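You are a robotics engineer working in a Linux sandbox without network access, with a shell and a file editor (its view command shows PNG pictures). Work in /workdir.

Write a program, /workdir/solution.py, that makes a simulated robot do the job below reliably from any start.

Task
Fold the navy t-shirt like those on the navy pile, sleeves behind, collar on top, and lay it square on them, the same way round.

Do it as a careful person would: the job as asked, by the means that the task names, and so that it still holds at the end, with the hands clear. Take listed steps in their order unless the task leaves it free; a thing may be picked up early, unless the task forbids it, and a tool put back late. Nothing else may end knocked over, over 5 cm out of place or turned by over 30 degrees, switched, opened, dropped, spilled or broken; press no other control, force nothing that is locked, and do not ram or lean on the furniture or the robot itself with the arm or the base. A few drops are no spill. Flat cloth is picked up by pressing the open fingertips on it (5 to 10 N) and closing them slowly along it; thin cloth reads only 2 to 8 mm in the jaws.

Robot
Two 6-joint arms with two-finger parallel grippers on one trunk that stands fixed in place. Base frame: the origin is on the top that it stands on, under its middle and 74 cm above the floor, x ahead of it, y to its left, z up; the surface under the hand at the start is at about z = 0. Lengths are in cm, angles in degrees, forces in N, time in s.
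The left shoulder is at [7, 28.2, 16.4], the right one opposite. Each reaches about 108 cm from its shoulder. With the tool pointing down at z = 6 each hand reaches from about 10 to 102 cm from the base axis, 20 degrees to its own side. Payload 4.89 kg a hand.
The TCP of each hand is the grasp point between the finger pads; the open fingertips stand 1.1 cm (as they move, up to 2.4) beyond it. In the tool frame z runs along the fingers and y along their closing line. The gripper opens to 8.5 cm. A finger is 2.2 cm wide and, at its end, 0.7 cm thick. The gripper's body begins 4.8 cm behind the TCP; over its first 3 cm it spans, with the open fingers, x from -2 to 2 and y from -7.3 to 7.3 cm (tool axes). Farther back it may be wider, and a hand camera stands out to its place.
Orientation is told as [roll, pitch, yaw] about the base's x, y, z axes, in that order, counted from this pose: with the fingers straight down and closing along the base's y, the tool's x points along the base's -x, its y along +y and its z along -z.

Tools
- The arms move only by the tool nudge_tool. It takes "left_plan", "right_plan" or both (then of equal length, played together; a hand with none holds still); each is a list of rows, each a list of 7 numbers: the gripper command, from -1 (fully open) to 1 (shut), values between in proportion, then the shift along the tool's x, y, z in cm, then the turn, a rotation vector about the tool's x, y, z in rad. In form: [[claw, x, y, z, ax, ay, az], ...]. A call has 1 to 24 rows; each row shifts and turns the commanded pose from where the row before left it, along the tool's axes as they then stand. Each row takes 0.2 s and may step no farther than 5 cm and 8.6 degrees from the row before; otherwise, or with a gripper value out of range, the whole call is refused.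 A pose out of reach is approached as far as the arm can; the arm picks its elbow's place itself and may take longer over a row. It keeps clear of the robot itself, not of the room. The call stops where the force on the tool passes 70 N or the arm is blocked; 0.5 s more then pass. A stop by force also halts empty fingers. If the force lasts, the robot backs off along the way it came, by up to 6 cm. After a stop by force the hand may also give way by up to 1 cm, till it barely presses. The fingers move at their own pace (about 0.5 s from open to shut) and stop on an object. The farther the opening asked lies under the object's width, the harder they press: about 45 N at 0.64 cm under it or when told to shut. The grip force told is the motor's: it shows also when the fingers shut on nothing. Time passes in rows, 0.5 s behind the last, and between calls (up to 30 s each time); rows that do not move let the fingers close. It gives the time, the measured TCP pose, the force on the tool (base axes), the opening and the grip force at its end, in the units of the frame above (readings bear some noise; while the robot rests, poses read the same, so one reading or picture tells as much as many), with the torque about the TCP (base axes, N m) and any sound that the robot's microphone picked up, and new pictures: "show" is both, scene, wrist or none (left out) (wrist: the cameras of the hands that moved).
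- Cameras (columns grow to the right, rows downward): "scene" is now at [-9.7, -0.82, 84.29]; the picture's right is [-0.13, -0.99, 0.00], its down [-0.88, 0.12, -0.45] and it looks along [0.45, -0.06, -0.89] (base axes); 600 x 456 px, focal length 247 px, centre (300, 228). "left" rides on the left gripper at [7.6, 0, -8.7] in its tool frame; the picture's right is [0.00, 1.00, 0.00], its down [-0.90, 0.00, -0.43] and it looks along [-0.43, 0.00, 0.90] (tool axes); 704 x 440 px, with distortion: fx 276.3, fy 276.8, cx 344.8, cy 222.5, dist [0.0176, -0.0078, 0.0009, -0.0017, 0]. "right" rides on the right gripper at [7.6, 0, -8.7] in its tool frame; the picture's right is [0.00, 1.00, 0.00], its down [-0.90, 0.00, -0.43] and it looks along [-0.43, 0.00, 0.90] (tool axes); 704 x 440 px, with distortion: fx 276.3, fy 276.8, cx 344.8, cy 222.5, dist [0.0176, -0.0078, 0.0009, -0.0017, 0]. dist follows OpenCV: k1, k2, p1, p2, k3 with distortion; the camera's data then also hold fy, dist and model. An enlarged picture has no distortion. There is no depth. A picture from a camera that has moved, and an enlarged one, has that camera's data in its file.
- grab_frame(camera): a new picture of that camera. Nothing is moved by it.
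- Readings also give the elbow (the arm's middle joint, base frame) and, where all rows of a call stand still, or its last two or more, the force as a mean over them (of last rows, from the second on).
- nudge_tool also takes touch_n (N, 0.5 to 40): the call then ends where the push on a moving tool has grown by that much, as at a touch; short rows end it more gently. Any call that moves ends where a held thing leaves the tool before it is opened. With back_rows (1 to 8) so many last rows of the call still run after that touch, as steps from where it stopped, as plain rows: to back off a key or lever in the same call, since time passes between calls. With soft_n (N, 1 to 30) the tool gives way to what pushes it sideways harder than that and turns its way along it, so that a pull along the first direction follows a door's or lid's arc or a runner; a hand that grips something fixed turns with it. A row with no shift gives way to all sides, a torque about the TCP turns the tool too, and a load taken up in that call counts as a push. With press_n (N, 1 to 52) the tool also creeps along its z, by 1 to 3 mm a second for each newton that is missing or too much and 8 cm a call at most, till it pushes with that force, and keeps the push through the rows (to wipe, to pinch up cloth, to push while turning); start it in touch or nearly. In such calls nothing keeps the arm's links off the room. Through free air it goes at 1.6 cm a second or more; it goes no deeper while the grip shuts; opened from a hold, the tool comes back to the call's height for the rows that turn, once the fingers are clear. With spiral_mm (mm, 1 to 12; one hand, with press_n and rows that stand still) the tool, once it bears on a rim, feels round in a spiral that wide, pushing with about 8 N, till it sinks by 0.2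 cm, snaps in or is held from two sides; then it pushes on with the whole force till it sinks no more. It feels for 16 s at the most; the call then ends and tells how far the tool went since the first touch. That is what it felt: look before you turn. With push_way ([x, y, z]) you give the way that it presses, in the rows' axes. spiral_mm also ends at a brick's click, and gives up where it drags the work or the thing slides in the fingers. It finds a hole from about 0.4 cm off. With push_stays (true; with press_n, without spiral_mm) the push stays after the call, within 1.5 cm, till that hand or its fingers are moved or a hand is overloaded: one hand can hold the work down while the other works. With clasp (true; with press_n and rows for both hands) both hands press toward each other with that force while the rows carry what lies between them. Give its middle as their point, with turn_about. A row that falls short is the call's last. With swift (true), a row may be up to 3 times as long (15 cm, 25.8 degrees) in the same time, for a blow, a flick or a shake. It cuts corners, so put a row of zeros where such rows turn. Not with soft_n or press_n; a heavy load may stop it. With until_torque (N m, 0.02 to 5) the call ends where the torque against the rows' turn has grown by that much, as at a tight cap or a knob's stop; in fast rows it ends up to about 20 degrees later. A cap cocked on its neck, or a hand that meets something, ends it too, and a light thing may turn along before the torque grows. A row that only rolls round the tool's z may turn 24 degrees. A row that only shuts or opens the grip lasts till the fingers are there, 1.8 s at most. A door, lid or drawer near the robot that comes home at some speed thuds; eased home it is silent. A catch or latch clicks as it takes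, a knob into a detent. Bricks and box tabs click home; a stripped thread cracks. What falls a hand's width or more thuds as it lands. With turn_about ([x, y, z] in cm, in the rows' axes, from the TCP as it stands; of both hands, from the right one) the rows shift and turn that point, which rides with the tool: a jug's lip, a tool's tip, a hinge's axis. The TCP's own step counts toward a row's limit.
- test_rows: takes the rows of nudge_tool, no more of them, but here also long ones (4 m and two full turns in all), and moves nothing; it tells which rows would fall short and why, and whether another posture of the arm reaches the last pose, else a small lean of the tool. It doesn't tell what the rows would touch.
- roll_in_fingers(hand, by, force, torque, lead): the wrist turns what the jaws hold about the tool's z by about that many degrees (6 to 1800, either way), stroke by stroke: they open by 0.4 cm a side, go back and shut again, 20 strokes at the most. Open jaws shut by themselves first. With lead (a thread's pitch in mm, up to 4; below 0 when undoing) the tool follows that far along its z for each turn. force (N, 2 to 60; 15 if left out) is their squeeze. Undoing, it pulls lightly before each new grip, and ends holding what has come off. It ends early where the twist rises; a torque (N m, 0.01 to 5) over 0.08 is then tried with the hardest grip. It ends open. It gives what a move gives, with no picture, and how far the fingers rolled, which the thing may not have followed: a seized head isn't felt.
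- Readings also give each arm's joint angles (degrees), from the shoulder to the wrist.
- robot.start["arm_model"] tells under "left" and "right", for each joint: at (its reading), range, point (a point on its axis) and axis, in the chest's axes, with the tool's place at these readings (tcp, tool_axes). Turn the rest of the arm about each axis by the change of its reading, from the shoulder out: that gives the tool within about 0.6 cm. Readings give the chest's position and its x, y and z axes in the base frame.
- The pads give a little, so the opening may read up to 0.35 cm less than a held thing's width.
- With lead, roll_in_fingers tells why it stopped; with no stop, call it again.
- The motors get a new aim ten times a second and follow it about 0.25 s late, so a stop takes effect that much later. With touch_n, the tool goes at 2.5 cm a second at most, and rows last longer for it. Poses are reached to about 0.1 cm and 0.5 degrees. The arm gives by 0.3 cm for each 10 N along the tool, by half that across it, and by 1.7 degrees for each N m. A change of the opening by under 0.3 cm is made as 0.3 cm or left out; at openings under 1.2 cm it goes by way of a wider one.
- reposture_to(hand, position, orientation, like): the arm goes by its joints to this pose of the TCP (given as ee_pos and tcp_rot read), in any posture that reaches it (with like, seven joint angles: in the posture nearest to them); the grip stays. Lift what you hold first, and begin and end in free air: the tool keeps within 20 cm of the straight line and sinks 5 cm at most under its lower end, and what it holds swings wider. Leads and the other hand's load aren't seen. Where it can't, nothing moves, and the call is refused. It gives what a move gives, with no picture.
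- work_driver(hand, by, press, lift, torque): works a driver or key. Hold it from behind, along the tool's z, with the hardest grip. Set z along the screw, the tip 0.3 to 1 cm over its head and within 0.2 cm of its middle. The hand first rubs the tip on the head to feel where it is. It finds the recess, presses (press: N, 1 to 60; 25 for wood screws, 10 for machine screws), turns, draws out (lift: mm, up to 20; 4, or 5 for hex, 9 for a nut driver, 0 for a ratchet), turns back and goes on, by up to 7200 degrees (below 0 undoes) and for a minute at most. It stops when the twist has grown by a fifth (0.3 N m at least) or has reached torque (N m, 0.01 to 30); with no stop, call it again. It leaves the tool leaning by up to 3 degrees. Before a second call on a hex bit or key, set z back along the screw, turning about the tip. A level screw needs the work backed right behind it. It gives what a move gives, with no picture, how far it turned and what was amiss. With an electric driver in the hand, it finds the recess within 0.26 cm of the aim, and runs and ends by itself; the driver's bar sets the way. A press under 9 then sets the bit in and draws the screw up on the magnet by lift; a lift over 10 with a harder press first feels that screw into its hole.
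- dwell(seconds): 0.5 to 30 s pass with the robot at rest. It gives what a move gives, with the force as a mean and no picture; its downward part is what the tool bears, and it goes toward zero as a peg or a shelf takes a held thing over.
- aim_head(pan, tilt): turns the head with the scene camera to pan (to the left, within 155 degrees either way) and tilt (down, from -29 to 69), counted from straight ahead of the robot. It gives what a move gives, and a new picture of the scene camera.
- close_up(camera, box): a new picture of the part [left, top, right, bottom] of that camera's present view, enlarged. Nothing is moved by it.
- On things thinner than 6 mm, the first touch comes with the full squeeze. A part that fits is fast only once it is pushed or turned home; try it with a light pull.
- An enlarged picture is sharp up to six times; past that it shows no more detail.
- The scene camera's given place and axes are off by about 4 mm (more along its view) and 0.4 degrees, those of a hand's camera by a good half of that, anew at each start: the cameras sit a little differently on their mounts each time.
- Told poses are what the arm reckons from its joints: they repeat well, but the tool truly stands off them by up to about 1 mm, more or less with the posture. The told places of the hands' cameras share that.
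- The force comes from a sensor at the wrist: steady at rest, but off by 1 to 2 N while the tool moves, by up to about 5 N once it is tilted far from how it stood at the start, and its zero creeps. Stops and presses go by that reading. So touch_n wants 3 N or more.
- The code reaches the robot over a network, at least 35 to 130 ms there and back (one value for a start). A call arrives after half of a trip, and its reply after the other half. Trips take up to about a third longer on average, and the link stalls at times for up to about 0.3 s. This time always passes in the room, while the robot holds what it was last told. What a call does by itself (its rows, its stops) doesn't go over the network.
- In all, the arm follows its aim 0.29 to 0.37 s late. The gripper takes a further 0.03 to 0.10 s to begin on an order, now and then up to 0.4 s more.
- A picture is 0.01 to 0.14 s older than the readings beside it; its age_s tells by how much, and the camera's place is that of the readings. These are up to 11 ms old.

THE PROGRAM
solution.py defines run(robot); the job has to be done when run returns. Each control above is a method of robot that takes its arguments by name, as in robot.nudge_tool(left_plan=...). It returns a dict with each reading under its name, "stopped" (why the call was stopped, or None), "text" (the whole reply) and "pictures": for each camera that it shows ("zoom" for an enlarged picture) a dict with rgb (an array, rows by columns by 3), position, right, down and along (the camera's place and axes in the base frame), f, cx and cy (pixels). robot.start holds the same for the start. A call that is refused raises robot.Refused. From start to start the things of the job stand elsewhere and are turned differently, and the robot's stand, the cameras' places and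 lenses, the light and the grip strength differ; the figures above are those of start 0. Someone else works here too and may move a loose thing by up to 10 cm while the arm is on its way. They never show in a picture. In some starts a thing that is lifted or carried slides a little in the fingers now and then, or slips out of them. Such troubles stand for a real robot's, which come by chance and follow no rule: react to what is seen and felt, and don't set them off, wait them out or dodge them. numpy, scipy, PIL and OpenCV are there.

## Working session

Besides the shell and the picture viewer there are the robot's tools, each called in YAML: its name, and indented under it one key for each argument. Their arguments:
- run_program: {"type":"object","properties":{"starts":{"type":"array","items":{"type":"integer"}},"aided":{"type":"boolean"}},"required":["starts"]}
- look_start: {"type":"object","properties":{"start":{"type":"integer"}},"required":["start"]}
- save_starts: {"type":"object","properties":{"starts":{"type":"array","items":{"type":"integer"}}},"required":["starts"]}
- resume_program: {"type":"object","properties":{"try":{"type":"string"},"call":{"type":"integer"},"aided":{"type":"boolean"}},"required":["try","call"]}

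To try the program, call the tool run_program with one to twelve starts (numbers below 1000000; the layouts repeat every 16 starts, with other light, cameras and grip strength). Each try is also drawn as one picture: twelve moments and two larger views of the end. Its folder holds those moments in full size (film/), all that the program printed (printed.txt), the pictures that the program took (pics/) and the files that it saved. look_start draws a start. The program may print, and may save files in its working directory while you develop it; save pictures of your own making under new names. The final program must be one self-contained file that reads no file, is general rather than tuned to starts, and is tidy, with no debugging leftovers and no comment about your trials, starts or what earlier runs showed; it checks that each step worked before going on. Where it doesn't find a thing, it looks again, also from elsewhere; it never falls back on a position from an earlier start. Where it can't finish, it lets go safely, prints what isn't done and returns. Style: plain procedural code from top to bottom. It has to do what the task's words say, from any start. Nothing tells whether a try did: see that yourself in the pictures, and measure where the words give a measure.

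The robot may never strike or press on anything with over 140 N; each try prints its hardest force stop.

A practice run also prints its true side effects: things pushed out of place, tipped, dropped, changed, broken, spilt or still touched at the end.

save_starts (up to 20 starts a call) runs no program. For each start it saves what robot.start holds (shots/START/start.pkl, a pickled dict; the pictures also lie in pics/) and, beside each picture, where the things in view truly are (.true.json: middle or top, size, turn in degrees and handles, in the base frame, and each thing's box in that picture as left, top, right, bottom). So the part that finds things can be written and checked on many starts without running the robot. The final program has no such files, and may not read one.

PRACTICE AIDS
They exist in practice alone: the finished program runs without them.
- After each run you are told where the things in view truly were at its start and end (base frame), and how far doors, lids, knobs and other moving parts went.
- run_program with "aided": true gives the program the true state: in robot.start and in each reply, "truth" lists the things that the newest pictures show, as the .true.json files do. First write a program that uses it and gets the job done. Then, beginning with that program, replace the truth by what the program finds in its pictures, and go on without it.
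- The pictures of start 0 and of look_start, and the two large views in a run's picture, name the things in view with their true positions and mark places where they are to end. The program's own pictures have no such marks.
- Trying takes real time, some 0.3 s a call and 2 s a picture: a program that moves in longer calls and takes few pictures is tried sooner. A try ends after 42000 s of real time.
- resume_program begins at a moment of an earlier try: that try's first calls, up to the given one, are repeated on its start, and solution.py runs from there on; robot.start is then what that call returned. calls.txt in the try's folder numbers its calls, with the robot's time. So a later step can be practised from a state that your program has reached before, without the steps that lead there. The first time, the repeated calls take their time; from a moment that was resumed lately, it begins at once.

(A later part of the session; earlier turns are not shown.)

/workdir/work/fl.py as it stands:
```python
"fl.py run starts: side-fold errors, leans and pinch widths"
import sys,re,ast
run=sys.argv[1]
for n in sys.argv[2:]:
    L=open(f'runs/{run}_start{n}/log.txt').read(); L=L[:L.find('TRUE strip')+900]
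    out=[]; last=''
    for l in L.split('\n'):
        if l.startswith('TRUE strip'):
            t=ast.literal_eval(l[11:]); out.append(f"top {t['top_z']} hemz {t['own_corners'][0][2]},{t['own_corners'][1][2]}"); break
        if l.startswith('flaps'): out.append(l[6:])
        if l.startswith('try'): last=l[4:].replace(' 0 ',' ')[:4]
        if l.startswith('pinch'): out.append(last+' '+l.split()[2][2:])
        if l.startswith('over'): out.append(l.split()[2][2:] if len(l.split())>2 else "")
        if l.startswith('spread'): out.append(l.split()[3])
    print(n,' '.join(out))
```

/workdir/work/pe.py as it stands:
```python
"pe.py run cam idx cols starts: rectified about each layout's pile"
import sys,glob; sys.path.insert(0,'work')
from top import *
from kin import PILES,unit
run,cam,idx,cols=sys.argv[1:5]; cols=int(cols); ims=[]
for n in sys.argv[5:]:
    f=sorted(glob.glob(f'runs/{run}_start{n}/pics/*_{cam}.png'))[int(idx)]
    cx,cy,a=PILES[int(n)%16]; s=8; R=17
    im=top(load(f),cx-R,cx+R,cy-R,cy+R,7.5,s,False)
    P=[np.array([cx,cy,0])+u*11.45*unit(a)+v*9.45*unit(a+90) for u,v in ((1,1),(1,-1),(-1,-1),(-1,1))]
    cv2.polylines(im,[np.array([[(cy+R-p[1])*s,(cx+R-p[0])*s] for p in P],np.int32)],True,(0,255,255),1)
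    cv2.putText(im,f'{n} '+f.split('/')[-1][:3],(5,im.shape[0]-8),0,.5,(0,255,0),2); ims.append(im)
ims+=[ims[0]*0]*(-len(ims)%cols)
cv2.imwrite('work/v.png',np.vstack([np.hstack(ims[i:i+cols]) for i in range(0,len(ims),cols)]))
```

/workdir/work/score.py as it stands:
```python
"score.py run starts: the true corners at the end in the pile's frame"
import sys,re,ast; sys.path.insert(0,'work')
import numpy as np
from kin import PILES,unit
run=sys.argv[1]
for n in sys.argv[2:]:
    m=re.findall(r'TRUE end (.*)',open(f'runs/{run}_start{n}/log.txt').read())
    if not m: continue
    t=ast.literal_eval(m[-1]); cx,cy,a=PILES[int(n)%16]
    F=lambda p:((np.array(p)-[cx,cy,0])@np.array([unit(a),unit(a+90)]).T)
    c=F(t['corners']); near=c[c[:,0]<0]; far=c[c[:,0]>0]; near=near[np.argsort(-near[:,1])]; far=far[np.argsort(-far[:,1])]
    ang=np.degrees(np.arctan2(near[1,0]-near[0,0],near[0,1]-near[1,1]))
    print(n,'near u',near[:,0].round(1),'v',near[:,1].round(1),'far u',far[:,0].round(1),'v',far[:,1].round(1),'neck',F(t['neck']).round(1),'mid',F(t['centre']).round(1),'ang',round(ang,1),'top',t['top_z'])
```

run_program:
  starts: [89,101,99,94,102,103,104,106,107,108,109,111]
  aided: true

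```text
start 89: the program ran to its end; ended at 149 s after 75 calls; force stops 0; side effects: none; picture: runs/054_start89/film.png
truly, at the start (base frame, cm): navy t-shirt middle [38.1, 12.0, 0.2], its own corners (two of the hem, then the upper outer ends) [[15.0, -4.7, 0.2], [15.0, 28.6, 0.2], [49.6, 37.2, 0.3], [49.6, -13.2, 0.3]], the middle of its top edge [58.4, 12.0, 0.2], 100% lying open; mailing bags pack middle [62.5, 55.0, 1.8], turned -90.0 degrees; folded navy t-shirt middle [27.7, -25.3, 5.2], turned -100.0 degrees; folded red t-shirt middle [36.5, 50.8, 3.1], turned -89.0 degrees; folded navy t-shirt middle [27.5, -25.9, 3.1], turned -99.0 degrees; folded red t-shirt middle [36.9, 50.1, 1.0], turned -91.0 degrees; folded navy t-shirt middle [28.0, -26.5, 1.0], turned -102.0 degrees; tissue paper pack middle [62.5, -31.0, 1.8], turned -90.0 degrees
truly, at the end (base frame, cm): navy t-shirt middle [26.8, -25.6, 7.4], its own corners (two of the hem, then the upper outer ends) [[36.8, -25.2, 7.8], [35.1, -30.9, 7.2], [27.9, -23.1, 7.8], [28.4, -32.3, 7.1]], the middle of its top edge [37.8, -26.1, 7.1], 27% lying open; folded navy t-shirt middle [27.7, -25.3, 5.2], turned -100.0 degrees; folded navy t-shirt middle [27.5, -25.9, 3.1], turned -99.0 degrees; folded navy t-shirt middle [28.0, -26.5, 1.0], turned -102.0 degrees; tissue paper pack middle [62.5, -31.0, 1.8], turned -90.0 degrees

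start 101: the simulator could not run this start; take another

start 99: the simulator could not run this start; take another

start 94: the program ran to its end; ended at 127 s after 62 calls; force stops 0; side effects: none; picture: runs/054_start94/film.png
truly, at the start (base frame, cm): navy t-shirt middle [38.1, 12.0, 0.2], its own corners (two of the hem, then the upper outer ends) [[15.0, -4.7, 0.2], [15.0, 28.6, 0.2], [49.6, 37.2, 0.3], [49.6, -13.2, 0.3]], the middle of its top edge [58.4, 12.0, 0.2], 100% lying open; mailing bags pack middle [62.5, 55.0, 1.8], turned -90.0 degrees; folded red t-shirt middle [36.5, 50.8, 3.1], turned -89.0 degrees; folded red t-shirt middle [36.9, 50.1, 1.0], turned -91.0 degrees; folded navy t-shirt middle [24.2, -20.6, 5.2], turned -109.0 degrees; folded navy t-shirt middle [23.9, -20.7, 3.1], turned -108.0 degrees; folded navy t-shirt middle [24.3, -21.2, 1.0], turned -110.0 degrees; tissue paper pack middle [62.5, -31.0, 1.8], turned -90.0 degrees
truly, at the end (base frame, cm): navy t-shirt middle [23.4, -20.6, 7.4], its own corners (two of the hem, then the upper outer ends) [[32.9, -20.9, 7.2], [30.6, -25.7, 7.1], [26.9, -17.0, 7.6], [25.7, -26.0, 7.2]], the middle of its top edge [33.9, -24.2, 6.4], 27% lying open; folded navy t-shirt middle [24.2, -20.6, 5.2], turned -109.0 degrees; folded navy t-shirt middle [23.9, -20.7, 3.1], turned -108.0 degrees; folded navy t-shirt middle [24.3, -21.2, 1.0], turned -110.0 degrees; tissue paper pack middle [62.5, -31.0, 1.8], turned -90.0 degrees; folded red t-shirt middle [36.5, 50.8, 3.1], turned -89.0 degrees; folded red t-shirt middle [36.9, 50.1, 1.0], turned -91.0 degrees

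start 102: the simulator could not run this start; take another

start 103: the program ran to its end; ended at 130 s after 60 calls; force stops 0; side effects: none; picture: runs/054_start103/film.png
truly, at the start (base frame, cm): navy t-shirt middle [38.1, 2.0, 0.2], its own corners (two of the hem, then the upper outer ends) [[15.0, -14.7, 0.2], [15.0, 18.6, 0.2], [49.6, 27.2, 0.3], [49.6, -23.2, 0.3]], the middle of its top edge [58.4, 2.0, 0.2], 100% lying open; folded red t-shirt middle [36.5, 40.8, 3.1], turned -89.0 degrees; folded red t-shirt middle [36.9, 40.1, 1.0], turned -91.0 degrees; mailing bags pack middle [62.5, 45.0, 1.8], turned -90.0 degrees; folded navy t-shirt middle [37.2, -39.5, 5.2], turned -102.0 degrees; folded navy t-shirt middle [37.0, -40.1, 3.1], turned -101.0 degrees; tissue paper pack middle [62.5, -41.0, 1.8], turned -90.0 degrees; folded navy t-shirt middle [37.4, -40.6, 1.0], turned -104.0 degrees
truly, at the end (base frame, cm): navy t-shirt middle [35.9, -38.4, 7.5], its own corners (two of the hem, then the upper outer ends) [[45.6, -37.1, 7.2], [43.3, -43.4, 7.2], [38.2, -34.9, 7.6], [39.0, -43.0, 7.5]], the middle of its top edge [46.6, -41.7, 6.4], 27% lying open; folded navy t-shirt middle [37.2, -39.5, 5.2], turned -102.0 degrees; folded navy t-shirt middle [37.0, -40.1, 3.1], turned -101.0 degrees; folded navy t-shirt middle [37.4, -40.6, 1.0], turned -104.0 degrees; tissue paper pack middle [62.5, -41.0, 1.8], turned -90.0 degrees; lens cleaner pump middle [61.8, -77.0, 28.0], slid to -0.0 (shut 0.0, open 0.6); lens cleaner bottle middle [61.8, -77.0, 21.4], turned -70.0 degrees
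truly, parts that move: lens cleaner pump slides from 0 (shut) to 6 (open) mm: -0 at the start, -0 to -0 on the way, -0 at the end

start 104: the program ran to its end; ended at 129 s after 67 calls; force stops 0; side effects: none; picture: runs/054_start104/film.png
truly, at the start (base frame, cm): navy t-shirt middle [38.1, 12.0, 0.2], its own corners (two of the hem, then the upper outer ends) [[15.0, -4.7, 0.2], [15.0, 28.6, 0.2], [49.6, 37.2, 0.3], [49.6, -13.2, 0.3]], the middle of its top edge [58.4, 12.0, 0.2], 100% lying open; mailing bags pack middle [62.5, 55.0, 1.8], turned -90.0 degrees; folded red t-shirt middle [36.5, 50.8, 3.1], turned -89.0 degrees; folded red t-shirt middle [36.9, 50.1, 1.0], turned -91.0 degrees; tissue paper pack middle [62.5, -31.0, 1.8], turned -90.0 degrees; folded navy t-shirt middle [23.5, -22.7, 5.2], turned -104.0 degrees
truly, at the end (base frame, cm): navy t-shirt middle [22.3, -22.8, 7.5], its own corners (two of the hem, then the upper outer ends) [[32.4, -22.7, 7.4], [30.6, -27.6, 7.9], [25.2, -18.9, 7.7], [24.4, -28.7, 7.3]], the middle of its top edge [32.8, -25.2, 7.2], 26% lying open; folded navy t-shirt middle [23.5, -22.8, 5.2], turned -104.0 degrees; folded navy t-shirt middle [23.3, -23.3, 3.1], turned -103.0 degrees; folded navy t-shirt middle [23.7, -23.8, 1.0], turned -105.0 degrees; tissue paper pack middle [62.5, -31.0, 1.8], turned -90.0 degrees

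start 106: the simulator could not run this start; take another

start 107: the program ran to its end; ended at 139 s after 64 calls; force stops 0; side effects: none; picture: runs/054_start107/film.png
truly, at the start (base frame, cm): navy t-shirt middle [38.1, -3.0, 0.2], its own corners (two of the hem, then the upper outer ends) [[15.0, -19.7, 0.2], [15.0, 13.6, 0.2], [49.6, 22.2, 0.3], [49.6, -28.2, 0.3]], the middle of its top edge [58.4, -3.0, 0.2], 100% lying open; mailing bags pack middle [62.5, 40.0, 1.8], turned -90.0 degrees; folded navy t-shirt middle [38.3, -39.4, 5.2], turned -96.0 degrees; tissue paper pack middle [62.5, -46.0, 1.8], turned -90.0 degrees; folded navy t-shirt middle [38.1, -39.9, 3.1], turned -95.0 degrees; folded red t-shirt middle [36.5, 35.8, 3.1], turned -89.0 degrees; folded red t-shirt middle [36.9, 35.1, 1.0], turned -91.0 degrees; folded navy t-shirt middle [38.6, -40.7, 1.0], turned -98.0 degrees
truly, at the end (base frame, cm): navy t-shirt middle [36.9, -39.4, 7.7], its own corners (two of the hem, then the upper outer ends) [[45.9, -38.6, 7.2], [44.3, -42.4, 7.6], [39.1, -34.6, 7.9], [40.1, -43.9, 7.2]], the middle of its top edge [47.2, -40.6, 6.5], 26% lying open; folded navy t-shirt middle [38.3, -39.5, 5.2], turned -96.0 degrees; folded navy t-shirt middle [38.1, -39.9, 3.1], turned -95.0 degrees; folded navy t-shirt middle [38.6, -40.7, 1.0], turned -98.0 degrees; tissue paper pack middle [62.5, -46.0, 1.8], turned -90.0 degrees

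start 108: the program ran to its end; ended at 177 s after 77 calls; force stops 0; side effects: none; picture: runs/054_start108/film.png
truly, at the start (base frame, cm): navy t-shirt middle [33.1, 7.0, 0.2], its own corners (two of the hem, then the upper outer ends) [[10.0, -9.7, 0.2], [10.0, 23.6, 0.2], [44.6, 32.2, 0.3], [44.6, -18.2, 0.3]], the middle of its top edge [53.4, 7.0, 0.2], 100% lying open; mailing bags pack middle [57.5, 50.0, 1.8], turned -90.0 degrees; tissue paper pack middle [57.5, -36.0, 1.8], turned -90.0 degrees; folded red t-shirt middle [31.5, 45.8, 3.1], turned -89.0 degrees; folded red t-shirt middle [31.9, 45.1, 1.0], turned -91.0 degrees; folded navy t-shirt middle [31.4, -33.4, 5.2], turned -91.0 degrees; folded navy t-shirt middle [31.4, -33.4, 3.1], turned -90.0 degrees; folded navy t-shirt middle [31.8, -34.1, 1.0], turned -92.0 degrees
truly, at the end (base frame, cm): navy t-shirt middle [33.9, -33.8, 7.3], its own corners (two of the hem, then the upper outer ends) [[26.5, -40.2, 6.9], [26.7, -30.7, 6.8], [28.7, -37.2, 8.3], [26.6, -31.8, 7.1]], the middle of its top edge [21.2, -33.0, 6.4], 31% lying open; folded navy t-shirt middle [31.5, -33.4, 5.2], turned -91.0 degrees; folded navy t-shirt middle [31.4, -33.4, 3.1], turned -90.0 degrees; folded navy t-shirt middle [31.8, -34.1, 1.0], turned -92.0 degrees; tissue paper pack middle [57.5, -36.0, 1.8], turned -90.0 degrees; lens cleaner pump middle [56.8, -72.0, 28.0], slid to -0.0 (shut 0.0, open 0.6)
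truly, parts that move: lens cleaner pump slides from 0 (shut) to 6 (open) mm: -0 at the start, -0 to -0 on the way, -0 at the end

start 109: the program ran to its end; ended at 128 s after 64 calls; force stops 0; side effects: none; picture: runs/054_start109/film.png
truly, at the start (base frame, cm): navy t-shirt middle [38.1, 2.0, 0.2], its own corners (two of the hem, then the upper outer ends) [[15.0, -14.7, 0.2], [15.0, 18.6, 0.2], [49.6, 27.2, 0.3], [49.6, -23.2, 0.3]], the middle of its top edge [58.4, 2.0, 0.2], 100% lying open; tissue paper pack middle [62.5, -41.0, 1.8], turned -90.0 degrees; folded red t-shirt middle [36.5, 40.8, 3.1], turned -89.0 degrees; folded red t-shirt middle [36.9, 40.1, 1.0], turned -91.0 degrees; mailing bags pack middle [62.5, 45.0, 1.8], turned -90.0 degrees; folded navy t-shirt middle [32.7, -40.5, 5.2], turned -113.0 degrees
truly, at the end (base frame, cm): navy t-shirt middle [30.5, -41.4, 7.8], its own corners (two of the hem, then the upper outer ends) [[35.1, -35.8, 6.4], [37.7, -46.4, 7.2], [34.6, -37.4, 8.9], [33.0, -46.0, 7.2]], the middle of its top edge [41.6, -45.5, 6.4], 28% lying open; folded navy t-shirt middle [32.7, -40.5, 5.2], turned -113.0 degrees; folded navy t-shirt middle [32.4, -40.3, 3.1], turned -112.0 degrees; folded navy t-shirt middle [32.7, -40.8, 1.0], turned -115.0 degrees

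start 111: the simulator could not run this start; take another
```

```bash
cd /workdir; for d in runs/054_start*; do echo $d $(stat -c %y $d/solution.py | cut -c12-19) $(stat -c %y $d/log.txt | cut -c12-19) $(tail -n1 $d/log.txt | cut -c1-60); grep REAL $d/log.txt | tr '\n' ';' | sed 's/REAL//g; s/press_n/p/g; s/show/s/g'; echo; done
```

```text
runs/054_start101 07:02:03 07:49:25 REAL 72 3 {'show': 'none'} 72.6
 222 7 {'p': 6} 16.5; 240 11 {'s': 'none'} 19.5; 145 7 {'s': 'wrist'} 21.8; 358 19 {'p': 7} 27.8; 75 3 {'s': 'none'} 29.2; 93 1 {'s': 'none'} 39.2; 229 7 {'p': 6} 41.4; 148 11 {'s': 'none'} 44.3; 114 7 {'s': 'wrist'} 46.7; 369 19 {'p': 7} 52.7; 107 7 {'p': 6} 64.7; 161 15 {'s': 'none'} 68.4; 271 9 {'s': 'wrist'} 71.2; 72 3 {'s': 'none'} 72.6;
runs/054_start102 07:02:04 07:51:26 REAL 91 3 {'show': 'none'} 68.8
 199 7 {'p': 6} 14.2; 249 11 {'s': 'none'} 17.1; 145 7 {'s': 'wrist'} 19.5; 420 19 {'p': 7} 25.5; 81 3 {'s': 'none'} 27.5; 304 7 {'p': 6} 37.8; 101 11 {'s': 'none'} 40.8; 116 7 {'s': 'wrist'} 43.1; 418 19 {'p': 7} 49.8; 96 7 {'p': 6} 60.9; 159 15 {'s': 'none'} 64.6; 331 9 {'s': 'wrist'} 67.4; 91 3 {'s': 'none'} 68.8;
runs/054_start103 07:02:04 08:34:34 final 1.6 0.9
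 222 7 {'p': 6} 13.6; 250 11 {'s': 'none'} 16.6; 143 7 {'s': 'wrist'} 19.0; 469 19 {'p': 7} 25.8; 88 3 {'s': 'none'} 27.8; 223 7 {'p': 6} 37.5; 273 11 {'s': 'none'} 40.5; 230 7 {'s': 'wrist'} 42.8; 264 19 {'p': 7} 49.4; 104 7 {'p': 6} 60.5; 480 15 {'s': 'none'} 64.3; 321 9 {'s': 'wrist'} 67.0; 503 19 {'p': 7} 73.6; 66 3 {'s': 'none'} 75.0; 149 15 {'p': 10} 85.0; 207 10 {'p': 10} 99.8; 130 7 {'s': 'wrist'} 101.9; 109 8 {'s': 'none'} 104.3; 155 19 {'s': 'none'} 109.3; 194 14 {'s': 'none'} 112.9; 99 5 {'p': 5} 114.6; 141 10 {'s': 'wrist'} 118.0; 185 18 {'p': 7} 124.0;
runs/054_start104 07:02:32 08:34:48 final 0.4 0.3
 193 7 {'p': 6} 14.3; 229 11 {'s': 'none'} 17.2; 166 7 {'s': 'wrist'} 19.5; 504 19 {'p': 7} 26.0; 102 3 {'s': 'none'} 27.3; 203 7 {'p': 6} 37.8; 158 11 {'s': 'none'} 40.7; 99 7 {'s': 'wrist'} 43.0; 378 19 {'p': 7} 49.5; 98 7 {'p': 6} 60.5; 372 15 {'s': 'none'} 64.5; 426 9 {'s': 'wrist'} 67.2; 549 19 {'p': 7} 73.6; 77 3 {'s': 'none'} 74.9; 171 15 {'p': 10} 85.0; 192 10 {'p': 10} 99.5; 126 7 {'s': 'wrist'} 101.7; 98 8 {'s': 'none'} 104.0; 154 21 {'s': 'none'} 109.3; 194 13 {'s': 'none'} 112.6; 97 5 {'p': 5} 114.3; 135 10 {'s': 'wrist'} 117.4; 200 18 {'p': 7} 123.2;
runs/054_start106 07:02:30 07:44:25 TRUE loose {'centre': [46.3, 2.8, 1.1], 'corners': [[57.4, 1
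 180 7 {'p': 6} 14.1; 204 11 {'s': 'none'} 16.9; 138 7 {'s': 'wrist'} 19.2; 436 19 {'p': 7} 25.8; 78 3 {'s': 'none'} 27.1; 187 7 {'p': 6} 36.5; 229 11 {'s': 'none'} 39.4; 69 7 {'s': 'wrist'} 41.7; 383 19 {'p': 7} 48.2; 100 7 {'p': 6} 58.9; 161 15 {'s': 'none'} 62.6; 127 9 {'s': 'wrist'} 65.3;
runs/054_start107 07:02:05 08:36:06 final 0.4 0.6
 261 7 {'p': 6} 14.5; 228 11 {'s': 'none'} 17.4; 157 7 {'s': 'wrist'} 19.7; 459 19 {'p': 7} 25.8; 100 3 {'s': 'none'} 27.1; 205 5 {'p': 6} 34.8; 125 7 {'p': 6} 46.7; 224 11 {'s': 'none'} 49.6; 186 7 {'s': 'wrist'} 52.0; 251 19 {'p': 7} 58.5; 218 7 {'p': 6} 70.1; 527 15 {'s': 'none'} 73.8; 254 9 {'s': 'wrist'} 76.5; 70 3 {'s': 'none'} 78.0; 452 19 {'p': 7} 83.2; 204 15 {'p': 10} 94.6; 166 10 {'p': 10} 109.2; 107 7 {'s': 'wrist'} 111.3; 99 8 {'s': 'none'} 113.7; 199 18 {'s': 'none'} 118.5; 187 14 {'s': 'none'} 122.1; 113 5 {'p': 5} 123.8; 100 10 {'s': 'wrist'} 126.9; 62 3 {'s': 'none'} 128.4; 152 18 {'p': 7} 132.8;
runs/054_start108 07:02:33 08:48:00 Not done: the t-shirt's collar does not lie flat
 223 8 {'p': 6} 12.5; 146 7 {'p': 6} 24.9; 318 11 {'s': 'none'} 28.7; 159 7 {'s': 'wrist'} 31.0; 290 13 {'p': 7} 35.7; 110 3 {'s': 'none'} 37.0; 215 19 {'p': 7} 41.5; 107 7 {'p': 6} 52.4; 402 11 {'s': 'none'} 55.3; 103 7 {'s': 'wrist'} 57.6; 205 19 {'p': 7} 63.5; 135 3 {'s': 'none'} 65.0; 142 1 {'s': 'none'} 74.2; 295 7 {'p': 6} 76.3; 349 15 {'s': 'none'} 80.0; 226 9 {'s': 'wrist'} 82.8; 278 19 {'p': 7} 89.3; 224 10 {'p': 10} 103.7; 156 7 {'s': 'wrist'} 105.8; 112 8 {'s': 'none'} 108.1; 260 20 {'s': 'none'} 113.1; 197 13 {'s': 'none'} 116.4; 114 5 {'p': 5} 118.1; 93 10 {'s': 'wrist'} 120.9; 182 18 {'p': 7} 126.6; 372 23 {'p': 7} 149.8; 211 23 {'p': 7} 168.1; 64 3 {'s': 'none'} 169.4;
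runs/054_start109 07:02:04 08:33:31 Not done: the t-shirt does not lie square on the pile
 189 7 {'p': 6} 13.0; 251 11 {'s': 'none'} 15.8; 142 7 {'s': 'wrist'} 18.1; 443 19 {'p': 7} 23.9; 94 3 {'s': 'none'} 25.1; 242 7 {'p': 6} 34.4; 182 11 {'s': 'none'} 37.3; 122 7 {'s': 'wrist'} 39.5; 399 19 {'p': 7} 45.9; 91 7 {'p': 6} 56.9; 219 15 {'s': 'none'} 60.6; 390 9 {'s': 'wrist'} 63.2; 195 3 {'s': 'none'} 65.3; 488 19 {'p': 7} 69.8; 68 3 {'s': 'none'} 71.2; 265 15 {'p': 10} 81.2; 204 10 {'p': 10} 95.8; 166 7 {'s': 'wrist'} 97.8; 118 9 {'s': 'none'} 100.4; 159 20 {'s': 'none'} 105.2; 165 13 {'s': 'none'} 108.5; 94 5 {'p': 5} 110.1; 102 10 {'s': 'wrist'} 113.2; 206 18 {'p': 7} 119.3;
runs/054_start111 07:02:32 07:50:51 REAL 77 3 {'show': 'none'} 68.8
 189 7 {'p': 6} 14.3; 221 11 {'s': 'none'} 17.2; 136 7 {'s': 'wrist'} 19.5; 349 19 {'p': 7} 25.5; 102 3 {'s': 'none'} 26.8; 279 7 {'p': 6} 37.6; 197 11 {'s': 'none'} 41.3; 110 7 {'s': 'wrist'} 43.6; 403 19 {'p': 7} 50.1; 94 7 {'p': 6} 61.0; 175 15 {'s': 'none'} 64.7; 322 9 {'s': 'wrist'} 67.5; 77 3 {'s': 'none'} 68.8;
runs/054_start89 07:02:29 08:33:59 final 0.7 0.6
 172 7 {'p': 6} 14.9; 95 3 {'s': 'none'} 16.3; 71 1 {'s': 'none'} 28.1; 155 7 {'p': 6} 30.3; 216 11 {'s': 'none'} 33.3; 122 7 {'s': 'wrist'} 35.7; 415 19 {'p': 7} 41.7; 86 3 {'s': 'none'} 43.1; 232 11 {'s': 'none'} 56.1; 218 7 {'s': 'wrist'} 58.5; 247 19 {'p': 7} 65.3; 89 7 {'p': 6} 76.9; 389 15 {'s': 'none'} 80.7; 367 9 {'s': 'wrist'} 83.5; 452 19 {'p': 7} 89.5; 66 3 {'s': 'none'} 91.0; 185 15 {'p': 10} 101.5; 231 10 {'p': 10} 117.1; 168 7 {'s': 'wrist'} 119.3; 123 8 {'s': 'none'} 121.7; 163 21 {'s': 'none'} 127.1; 174 14 {'s': 'none'} 130.6; 107 5 {'p': 5} 132.4; 125 10 {'s': 'wrist'} 135.8; 193 18 {'p': 7} 142.3;
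runs/054_start94 07:02:31 08:30:15 final 0.6 0.4
 224 7 {'p': 6} 14.2; 183 11 {'s': 'none'} 17.1; 119 7 {'s': 'wrist'} 19.3; 297 19 {'p': 7} 25.7; 208 7 {'p': 6} 36.0; 284 11 {'s': 'none'} 38.9; 78 7 {'s': 'wrist'} 41.4; 243 19 {'p': 7} 47.1; 94 3 {'s': 'none'} 48.4; 119 7 {'p': 6} 57.6; 173 15 {'s': 'none'} 61.5; 122 9 {'s': 'wrist'} 64.2; 544 19 {'p': 7} 70.0; 118 3 {'s': 'none'} 71.2; 386 15 {'p': 10} 80.9; 88 3 {'s': 'none'} 82.1; 239 10 {'p': 10} 94.1; 91 7 {'s': 'wrist'} 96.1; 84 8 {'s': 'none'} 98.4; 287 20 {'s': 'none'} 103.3; 180 14 {'s': 'none'} 106.8; 72 5 {'p': 5} 108.4; 275 10 {'s': 'wrist'} 116.0; 191 18 {'p': 7} 121.7;
runs/054_start99 07:02:04 07:51:16 REAL 86 3 {'show': 'none'} 67.9
 185 7 {'p': 6} 14.1; 228 11 {'s': 'none'} 17.0; 147 7 {'s': 'wrist'} 19.4; 406 19 {'p': 7} 25.8; 68 3 {'s': 'none'} 27.1; 321 7 {'p': 6} 37.1; 171 11 {'s': 'none'} 40.5; 117 7 {'s': 'wrist'} 42.8; 387 19 {'p': 7} 49.1; 81 7 {'p': 6} 60.3; 170 15 {'s': 'none'} 64.0; 337 9 {'s': 'wrist'} 66.7; 86 3 {'s': 'none'} 67.9;
```

```bash
cd /workdir; grep -v REAL runs/054_start108/log.txt | cut -c1-250
```

```text
3 {}
shape [ 31.1 -33.4   0. ] 0.0 21.9 18.3 [10.28 10.81] 0.924
height 5.5 print 28.8 [-4.5  0.3  0. ]
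shirt [32.   6.5  0. ] -0.25 1556
slide t=12.5 w=6.08,6.08 z=2.11,2.08 
shirt [37.2  6.4  0. ] 0.0 1536
flaps [ 6.9 15.3]
gap 47.3
side 1 [15.2 22.8  0. ] [48.4 31.8  0. ] [ 6.9 15.3]
try 12 0 left
wrong left 0.0
wrong right 0.2
pinch t=24.9 w=0.32,0.32 z=2.74,2.62 
over t=28.7 w=0.32,0.32 z=3.42,3.03 
room left 663 2.5
room right 2123 7.9
TRUE loose {'centre': [38.0, 4.1, 0.4], 'corners': [[57.8, 15.8, 0.3], [14.9, 15.9, 1.1], [15.0, -9.1, 0.2], [49.6, -17.6, 0.2]], 'own_corners': [[15.0, -9.1, 0.2], [15.4, 9.6, 1.8], [49.4, 2.2, 1.6], [49.6, -17.6, 0.2]], 'neck': [58.2, 7.6, 0.2], 't
drawn back left 1.5 t=35.7 w=1.51,2.21 z=2.79,8.34 
spread t=41.5 w=5.69,5.47 z=2.63,2.55  [(4.8, -1.7, 0.09), (5.5, -2.6, 0.09)]
flaps [-0.6 -1.6]
flaps [ 6.7 14.8]
gap 8.8
side -1 [14.8 -9.1  0. ] [ 48.4 -18.2   0. ] [ 6.7 14.8]
try 0 0 right
wrong right 0.0
wrong left 0.0
pinch t=52.4 w=0.24,0.4 z=2.6,2.63 
over t=55.3 w=0.24,0.4 z=3.42,3.18 
room right 1414 4.5
room left 1801 8.0
TRUE loose {'centre': [37.9, 6.2, 0.7], 'corners': [[15.0, 15.8, 1.1], [14.9, -2.1, 0.8], [56.2, -4.0, 1.1], [57.5, 15.4, 1.2]], 'own_corners': [[15.4, 4.0, 1.7], [15.2, 9.4, 1.3], [49.1, 1.3, 1.2], [49.2, 9.0, 1.7]], 'neck': [58.0, 6.6, 0.2], 'top_z
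spread t=63.5 w=5.47,5.44 z=2.77,2.64  [(4.8, -1.0, 0.2), (5.2, -2.1, 0.12)]
flaps [-0.8  0.2]
TRUE strip {'centre': [37.9, 6.3, 0.6], 'corners': [[15.0, 15.9, 1.1], [15.0, -2.1, 0.9], [56.2, -4.0, 1.1], [57.5, 15.4, 1.1]], 'own_corners': [[15.4, 3.7, 1.3], [15.2, 9.5, 1.3], [49.1, 1.3, 1.2], [49.3, 9.4, 1.6]], 'neck': [58.0, 6.6, 0.2], 'top_z
hem [58.9  5.8  0. ] -1.6 19.3 17.7 44.7
try 0 0 left
wrong left 0.0
wrong right 0.0
pinch t=76.3 w=0.29,0.32 z=2.79,2.78 
over t=80.0 w=0.32,0.32 z=3.72,3.83 
TRUE loose {'centre': [45.8, 5.6, 1.1], 'corners': [[57.2, 15.8, 1.0], [35.9, 14.1, 2.7], [37.1, -4.3, 0.4], [56.7, -3.9, 0.8]], 'own_corners': [[53.9, 2.5, 0.8], [54.2, 8.6, 0.9], [49.7, 1.3, 0.8], [49.7, 9.4, 1.1]], 'neck': [58.1, 7.0, 0.2], 'top_z
spread t=89.3 w=5.47,5.76 z=2.94,2.91  [(5.7, -2.5, 0.12), (5.9, -0.4, 0.24)]
TRUE packet {'centre': [45.8, 5.6, 1.1], 'corners': [[57.3, 15.8, 1.0], [35.9, 14.2, 2.7], [37.0, -4.3, 0.5], [56.7, -3.9, 0.9]], 'own_corners': [[53.9, 2.4, 0.8], [54.3, 8.5, 0.9], [49.7, 1.4, 0.7], [49.7, 9.3, 1.1]], 'neck': [58.2, 7.0, 0.2], 'top_
shape [46.9  5.2  0. ] -178.2 24.5 20.5 [10.25  9.61] 0.876
TRUE spun {'centre': [45.8, 5.6, 1.1], 'corners': [[57.3, 15.8, 1.0], [35.9, 14.2, 2.7], [37.0, -4.3, 0.5], [56.7, -3.9, 0.9]], 'own_corners': [[53.9, 2.4, 0.8], [54.3, 8.5, 0.9], [49.7, 1.4, 0.7], [49.7, 9.3, 1.1]], 'neck': [58.2, 7.0, 0.2], 'top_z'
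shape [ 31.2 -33.4   0. ] 0.0 22.0 18.3 [10.26 10.87] 0.919
scene pile [ 29.4 -33.5   0. ] 0.0 22.8 18.4
shape [46.9  5.2  0. ] -178.2 24.5 20.5 [10.25  9.61] 0.876
neck [ 1.8 -2.5] 4.2 -3.2
end pose 0 slice(None, None, None)
wrong left 0.0
wrong right 0.0
pinch t=103.7 w=1.0,1.2 z=3.2,3.12 
behind left [5.3, 3.1, 0.0, 0.0, 0.0, 0.0]
behind right [1.1, 0.0, 0.0, 0.0, 0.0, 0.0]
hang t=108.1 w=1.0,1.15 z=29.37,29.41 
scene pile [ 29.5 -33.7   0. ] 2.1 22.9 18.4
end pose 0 slice(None, None, None)
laid t=116.4 w=0.96,1.12 z=10.53,10.38 
touch t=118.1 w=0.96,1.08 z=10.65,10.57 
TRUE laid {'centre': [32.0, -33.6, 7.6], 'corners': [[37.6, -24.0, 8.6], [20.2, -25.0, 6.8], [21.6, -43.2, 6.8], [37.3, -43.0, 7.4]], 'own_corners': [[25.7, -39.7, 6.8], [26.4, -30.7, 7.0], [27.8, -36.9, 8.3], [26.1, -31.5, 7.2]], 'neck': [20.1, -32.
TRUE freed {'centre': [32.7, -33.6, 7.6], 'corners': [[41.1, -25.0, 8.5], [20.3, -25.0, 6.7], [21.8, -43.2, 6.7], [39.8, -42.9, 8.7]], 'own_corners': [[25.9, -39.7, 6.8], [26.5, -30.7, 6.9], [28.0, -36.9, 8.3], [26.2, -31.5, 7.2]], 'neck': [20.3, -32
spread t=126.6 w=5.35,5.33 z=9.27,9.33  [(4.9, -2.7, 0.06), (4.0, -1.3, 0.15)]
shape [ 31.5 -33.8   0. ] -180.0 23.4 19.8 [11.46 10.87] 0.909
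height 8.3 print 27.6 [3.6 1.4 0. ]
TRUE end {'centre': [33.1, -33.6, 7.5], 'corners': [[42.9, -24.7, 7.1], [20.3, -25.0, 6.7], [21.8, -43.2, 6.7], [42.4, -42.2, 7.3]], 'own_corners': [[26.0, -39.7, 6.8], [26.5, -30.7, 6.9], [28.0, -36.9, 8.3], [26.3, -31.5, 7.2]], 'neck': [20.3, -32.1
collar 0.3
spread t=149.8 w=7.2,7.44 z=8.73,8.64  [(6.6, -2.6, 0.16), (7.0, -2.3, 0.24)]
shape [ 32.2 -34.1   0. ] -178.4 23.8 20.6 [11.59 11.09] 0.895
height 8.1 print 27.4 [4.  1.7 0. ]
TRUE end {'centre': [33.6, -33.7, 7.4], 'corners': [[43.7, -24.6, 7.3], [21.0, -24.9, 7.0], [22.8, -43.9, 6.7], [43.0, -42.2, 6.4]], 'own_corners': [[26.3, -40.2, 6.9], [26.6, -30.7, 6.8], [28.5, -37.2, 8.3], [26.5, -31.8, 7.1]], 'neck': [21.0, -32.9
collar 0.44
spread t=168.1 w=7.25,7.25 z=8.75,8.78  [(5.7, -3.1, 0.17), (6.1, -2.4, 0.26)]
shape [ 32.6 -34.    0. ] -177.5 24.2 20.8 [11.82 11.31] 0.89
height 8.0 print 26.0 [4.  1.5 0. ]
TRUE end {'centre': [33.9, -33.8, 7.3], 'corners': [[44.1, -24.6, 6.9], [21.1, -25.1, 7.3], [23.2, -44.0, 6.7], [43.7, -42.0, 8.2]], 'own_corners': [[26.5, -40.2, 6.9], [26.7, -30.7, 6.8], [28.7, -37.2, 8.3], [26.6, -31.8, 7.1]], 'neck': [21.2, -33.0
collar 0.4
Not done: the t-shirt's collar does not lie flat
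```

View /workdir/runs/054_start108/film.png

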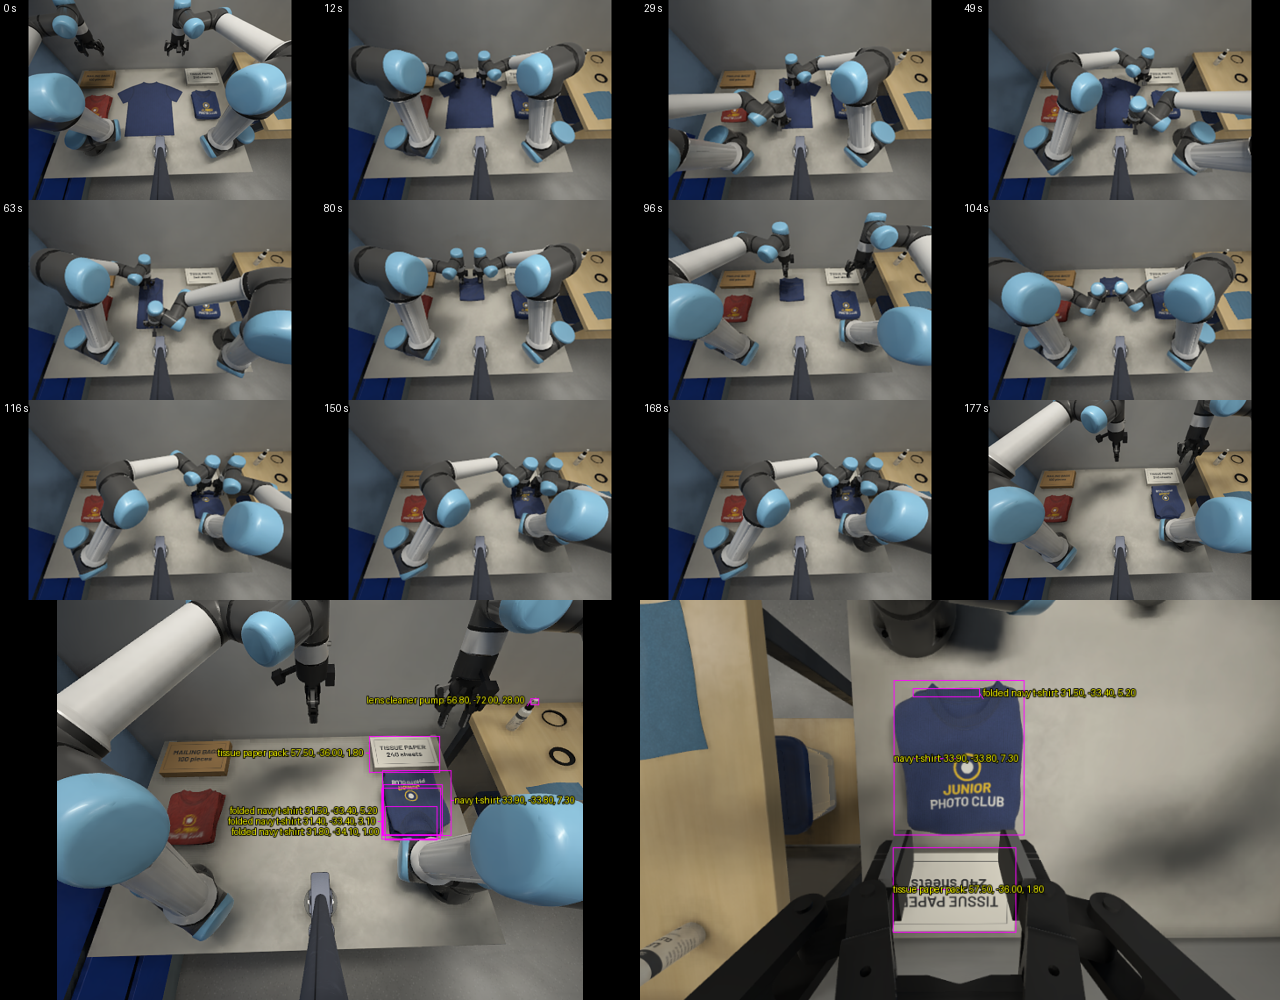

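```bash
cd /workdir; ls runs/054_start108/pics | grep png | tr '\n' ' '; echo; grep -v REAL runs/054_start109/log.txt | cut -c1-330 | sed -n '20,70p'; ls runs/054_start109/pics | grep png | tr '\n' ' '
```

```text
000_left.png 000_right.png 000_scene.png 001_left.png 001_right.png 002_right.png 003_left.png 003_right.png 009_left.png 009_right.png 012_left.png 012_right.png 018_left.png 018_right.png 026_left.png 026_right.png 028_left.png 028_right.png 034_left.png 034_right.png 039_left.png 039_right.png 041_left.png 041_right.png 047_left.png 047_right.png 052_left.png 052_right.png 053_right.png 055_scene.png 057_left.png 057_right.png 061_left.png 061_right.png 063_scene.png 069_left.png 070_right.png 071_left.png 071_right.png 076_left.png 076_right.png 077_right.png 085_left.png 085_right.png 086_right.png 094_left.png 094_right.png 095_right.png 
side -1 [ 15.3 -14.4   0. ] [ 48.6 -23.3   0. ] [ 6.5 15.2]
try 0 0 right
wrong right 0.0
wrong left 0.0
pinch t=34.4 w=0.23,0.36 z=2.66,2.6 
over t=37.3 w=0.29,0.36 z=3.5,3.21 
room right 1439 4.8
room left 1868 8.0
TRUE loose {'centre': [37.8, 1.6, 0.6], 'corners': [[57.4, 10.5, 0.9], [14.9, 10.9, 0.9], [14.9, -7.3, 0.9], [57.1, -7.7, 0.4]], 'own_corners': [[15.0, -2.0, 1.4], [15.5, 4.7, 1.6], [48.7, -3.7, 1.0], [49.4, 5.5, 1.9]], 'neck': [57.9, 1.5, 0.2], 'top_z': 2.2}
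spread t=45.9 w=5.49,5.49 z=2.82,2.59  [(5.8, -1.0, 0.31), (4.5, -1.7, 0.14)]
flaps [-0.3 -0.6]
TRUE strip {'centre': [37.9, 1.6, 0.6], 'corners': [[57.4, 10.5, 0.9], [14.9, 10.9, 0.9], [15.0, -7.5, 0.9], [57.2, -7.6, 0.3]], 'own_corners': [[15.3, -1.8, 1.9], [15.5, 4.7, 1.6], [48.8, -3.7, 1.0], [49.8, 6.3, 1.2]], 'neck': [58.0, 1.6, 0.2], 'top_z': 2.2}
hem [58.6  0.9  0. ] -0.8 18.6 18.1 44.4
try 0 0 left
wrong left 0.0
wrong right 0.1
pinch t=56.9 w=0.36,0.33 z=2.86,2.81 
over t=60.6 w=0.33,0.33 z=3.84,3.83 
TRUE loose {'centre': [45.6, 1.3, 1.1], 'corners': [[57.2, 10.9, 0.9], [36.5, 10.7, 1.3], [36.3, -8.2, 2.4], [56.8, -8.0, 0.8]], 'own_corners': [[53.6, -2.5, 1.0], [54.3, 5.2, 1.0], [49.2, -3.5, 0.8], [49.9, 6.4, 0.9]], 'neck': [58.1, 1.9, 0.2], 'top_z': 3.6}
spread t=69.8 w=5.49,5.43 z=3.02,2.99  [(5.3, -2.3, 0.13), (6.7, -2.6, 0.11)]
TRUE packet {'centre': [45.7, 1.3, 1.1], 'corners': [[57.3, 10.9, 0.8], [36.5, 10.7, 1.4], [36.4, -8.3, 2.4], [57.0, -7.9, 0.8]], 'own_corners': [[53.7, -2.5, 1.0], [54.4, 5.1, 0.9], [49.3, -3.5, 0.7], [49.9, 6.4, 0.9]], 'neck': [58.2, 2.0, 0.2], 'top_z': 3.6}
shape [47.   0.4  0. ] 1.4 24.3 20.4 [10.92 11.95] 0.893
spin t=81.2 w=8.76,8.52 z=1.69,26.07 
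   stopped: stopped in row 3 (left hand): the held thing left the tool; the commanded pose is now the measured one
shape [46.6 -0.9  0. ] 177.9 24.6 19.8 [11.85 10.87] 0.879
TRUE spun {'centre': [48.5, -0.3, 1.1], 'corners': [[57.6, 9.0, 1.4], [37.1, 8.8, 0.8], [37.3, -10.1, 0.8], [57.9, -9.4, 1.3]], 'own_corners': [[40.6, 3.6, 1.0], [39.9, -4.0, 0.9], [44.8, 4.5, 0.6], [44.4, -5.3, 0.9]], 'neck': [36.2, -1.1, 0.2], 'top_z': 3.5}
shape [ 31.9 -40.8   0. ] -21.8 22.1 18.2 [10.3  10.81] 0.916
scene pile [44.8  0.2  0. ] 2.8 23.0 18.0
scene pile [ 32.1 -40.1   0. ] -21.3 23.0 18.2
shape [46.6 -0.9  0. ] 177.9 24.6 19.8 [11.85 10.87] 0.879
neck [ 6.  -4.4] 5.4 5.1
end pose 6 slice(None, None, None)
wrong left 0.0
wrong right 0.2
pinch t=95.8 w=0.75,0.81 z=2.87,2.82 
behind left [0.2, 0.0, 0.0, 0.0, 0.0, 0.0]
behind right [0.0, 0.0, 0.0, 0.0, 0.0, 0.0]
hang t=100.4 w=0.44,0.75 z=29.93,30.06 
scene pile [ 31.7 -40.    0. ] -23.3 23.6 18.8
end pose 6 slice(None, None, None)
laid t=108.5 w=0.4,0.75 z=10.79,10.88 
touch t=110.1 w=0.4,0.75 z=10.21,10.64 
TRUE laid {'centre': [30.0, -41.2, 7.9], 'corners': [[26.6, -31.1, 7.7], [19.8, -48.5, 7.5], [34.0, -51.4, 7.2], [41.2, -34.6, 7.6]], 'own_corners': [[35.0, -35.6, 6.3], [36.2, -46.0, 8.7], [34.6, -37.5, 8.7], [32.9, -45.9, 6.8]], 'neck': [36.0, -42.8, 8.2], 'top_z': 11.5}
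TRUE freed {'centre': [30.1, -41.3, 7.9], 'corners': [[26.3, -31.0, 7.6], [19.6, -48.6, 7.2], [38.2, -52.1, 8.4], [43.7, -35.5, 6.6]], 'own_corners': [[35.0, -35.7, 6.4], [37.6, -46.2, 7.1], [34.3, -37.4, 9.1], [32.9, -45.8, 7.2]], 'neck': [41.2, -45.1, 6.4], 'top_z': 11.2}
spread t=119.3 w=5.49,5.36 z=8.54,9.17  [(4.5, -2.5, 0.16), (6.0, -1.4, 0.12)]
shape [ 31.7 -42.5   0. ] -17.1 21.9 20.0 [ 9.66 10.26] 0.843
height 9.4 print 24.3 [-3.8  2.1  0. ]
TRUE end {'centre': [30.5, -41.4, 7.8], 'corners': [[27.0, -31.0, 7.9], [19.7, -48.5, 7.3], [38.6, -53.0, 6.5], [44.6, -36.2, 7.1]], 'own_corners': [[35.1, -35.8, 6.4], [37.7, -46.4, 7.2], [34.6, -37.4, 8.9], [33.0, -46.0, 7.2]], 'neck': [41.6, -45.5, 6.4], 'top_z': 11.1}
collar 0.03
final 3.3 1.9
Not done: the t-shirt does not lie square on the pile
000_left.png 000_right.png 000_scene.png 001_left.png 001_right.png 002_right.png 003_left.png 003_right.png 006_left.png 006_right.png 011_left.png 011_right.png 017_left.png 017_right.png 019_left.png 019_right.png 025_left.png 025_right.png 030_left.png 030_right.png 032_left.png 032_right.png 038_left.png 038_right.png 043_left.png 043_right.png 051_left.png 051_right.png 052_right.png 054_scene.png 057_left.png 057_right.png 061_left.png 061_right.png 063_scene.png 070_left.png 071_right.png 072_left.png 072_right.png 078_left.png 078_right.png 079_right.png 
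```

```bash
cd /workdir; cat work/an.sh; sh work/an.sh 054 89 94 103 104 107 109 | grep -v '^[0-9]* \['
```

```text
R=$1; shift
date; python3 work/score.py $R $*; python3 work/fl.py $R $*
for s in $*; do echo "== $s $(head -1 runs/${R}_start$s/log.txt | cut -d' ' -f2-) | $(grep -E '^pinch' runs/${R}_start$s/log.txt | tail -n +3 | cut -d' ' -f3 | tr '\n' ' ') $(grep -E '^(Not|final|   stopped)' runs/${R}_start$s/log.txt | grep -v 'row 3 (left' | cut -c1-110 | tr '\n' ' ')"; done
python3 work/pg.py $R 4 $*; cp work/v.png work/v1.png
python3 work/pe.py $R right -1 4 $*
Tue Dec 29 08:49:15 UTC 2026
89 near u [-10.5 -10.4] v [ 9.2 -8.6] far u [9.9 9.1] v [ 8.2 -9.3] neck [10.1  1. ] mid [-0.8 -0.5] ang 0.3 top 9.5
94 near u [-10.7  -8.7] v [ 9.2 -9.2] far u [9.4 9.9] v [ 9.2 -8.7] neck [10.3 -0.2] mid [-0.8 -0.3] ang 6.2 top 10.6
103 near u [-10.5 -10.7] v [10.9 -8. ] far u [8.8 8.4] v [ 9.4 -8.2] neck [ 9.7 -0.2] mid [-1.5  0.8] ang -0.6 top 10.0
104 near u [-10.4  -9.9] v [ 8.8 -9.2] far u [8.7 8.4] v [ 8.8 -9.4] neck [ 9.6 -0.2] mid [-1.1 -0.4] ang 1.8 top 10.0
107 near u [-10.4 -10.4] v [ 9.3 -9.3] far u [8.8 8.3] v [ 9.3 -8.5] neck [ 9.  -0.3] mid [-1.4 -0.1] ang 0.1 top 10.2
109 near u [-9.  -8.8] v [  6.5 -12.4] far u [ 9.3 10.3] v [ 8.6 -9.2] neck [10.1 -1.1] mid [-1.7 -1.7] ang 0.4 top 11.1
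== 89 {} | w=0.4,0.36 w=0.4,0.32 w=0.88,0.84  final 0.7 0.6 
== 94 {} | w=0.36,0.36 w=0.87,0.87  final 0.6 0.4 
== 103 {} | w=0.32,0.32 w=0.88,0.8  final 1.6 0.9 
== 104 {} | w=0.28,0.36 w=0.8,0.84  final 0.4 0.3 
== 107 {} | w=0.32,0.36 w=0.76,0.8  final 0.4 0.6 
== 109 {} | w=0.36,0.33 w=0.75,0.81  final 3.3 1.9 Not done: the t-shirt does not lie square on the pile 
```

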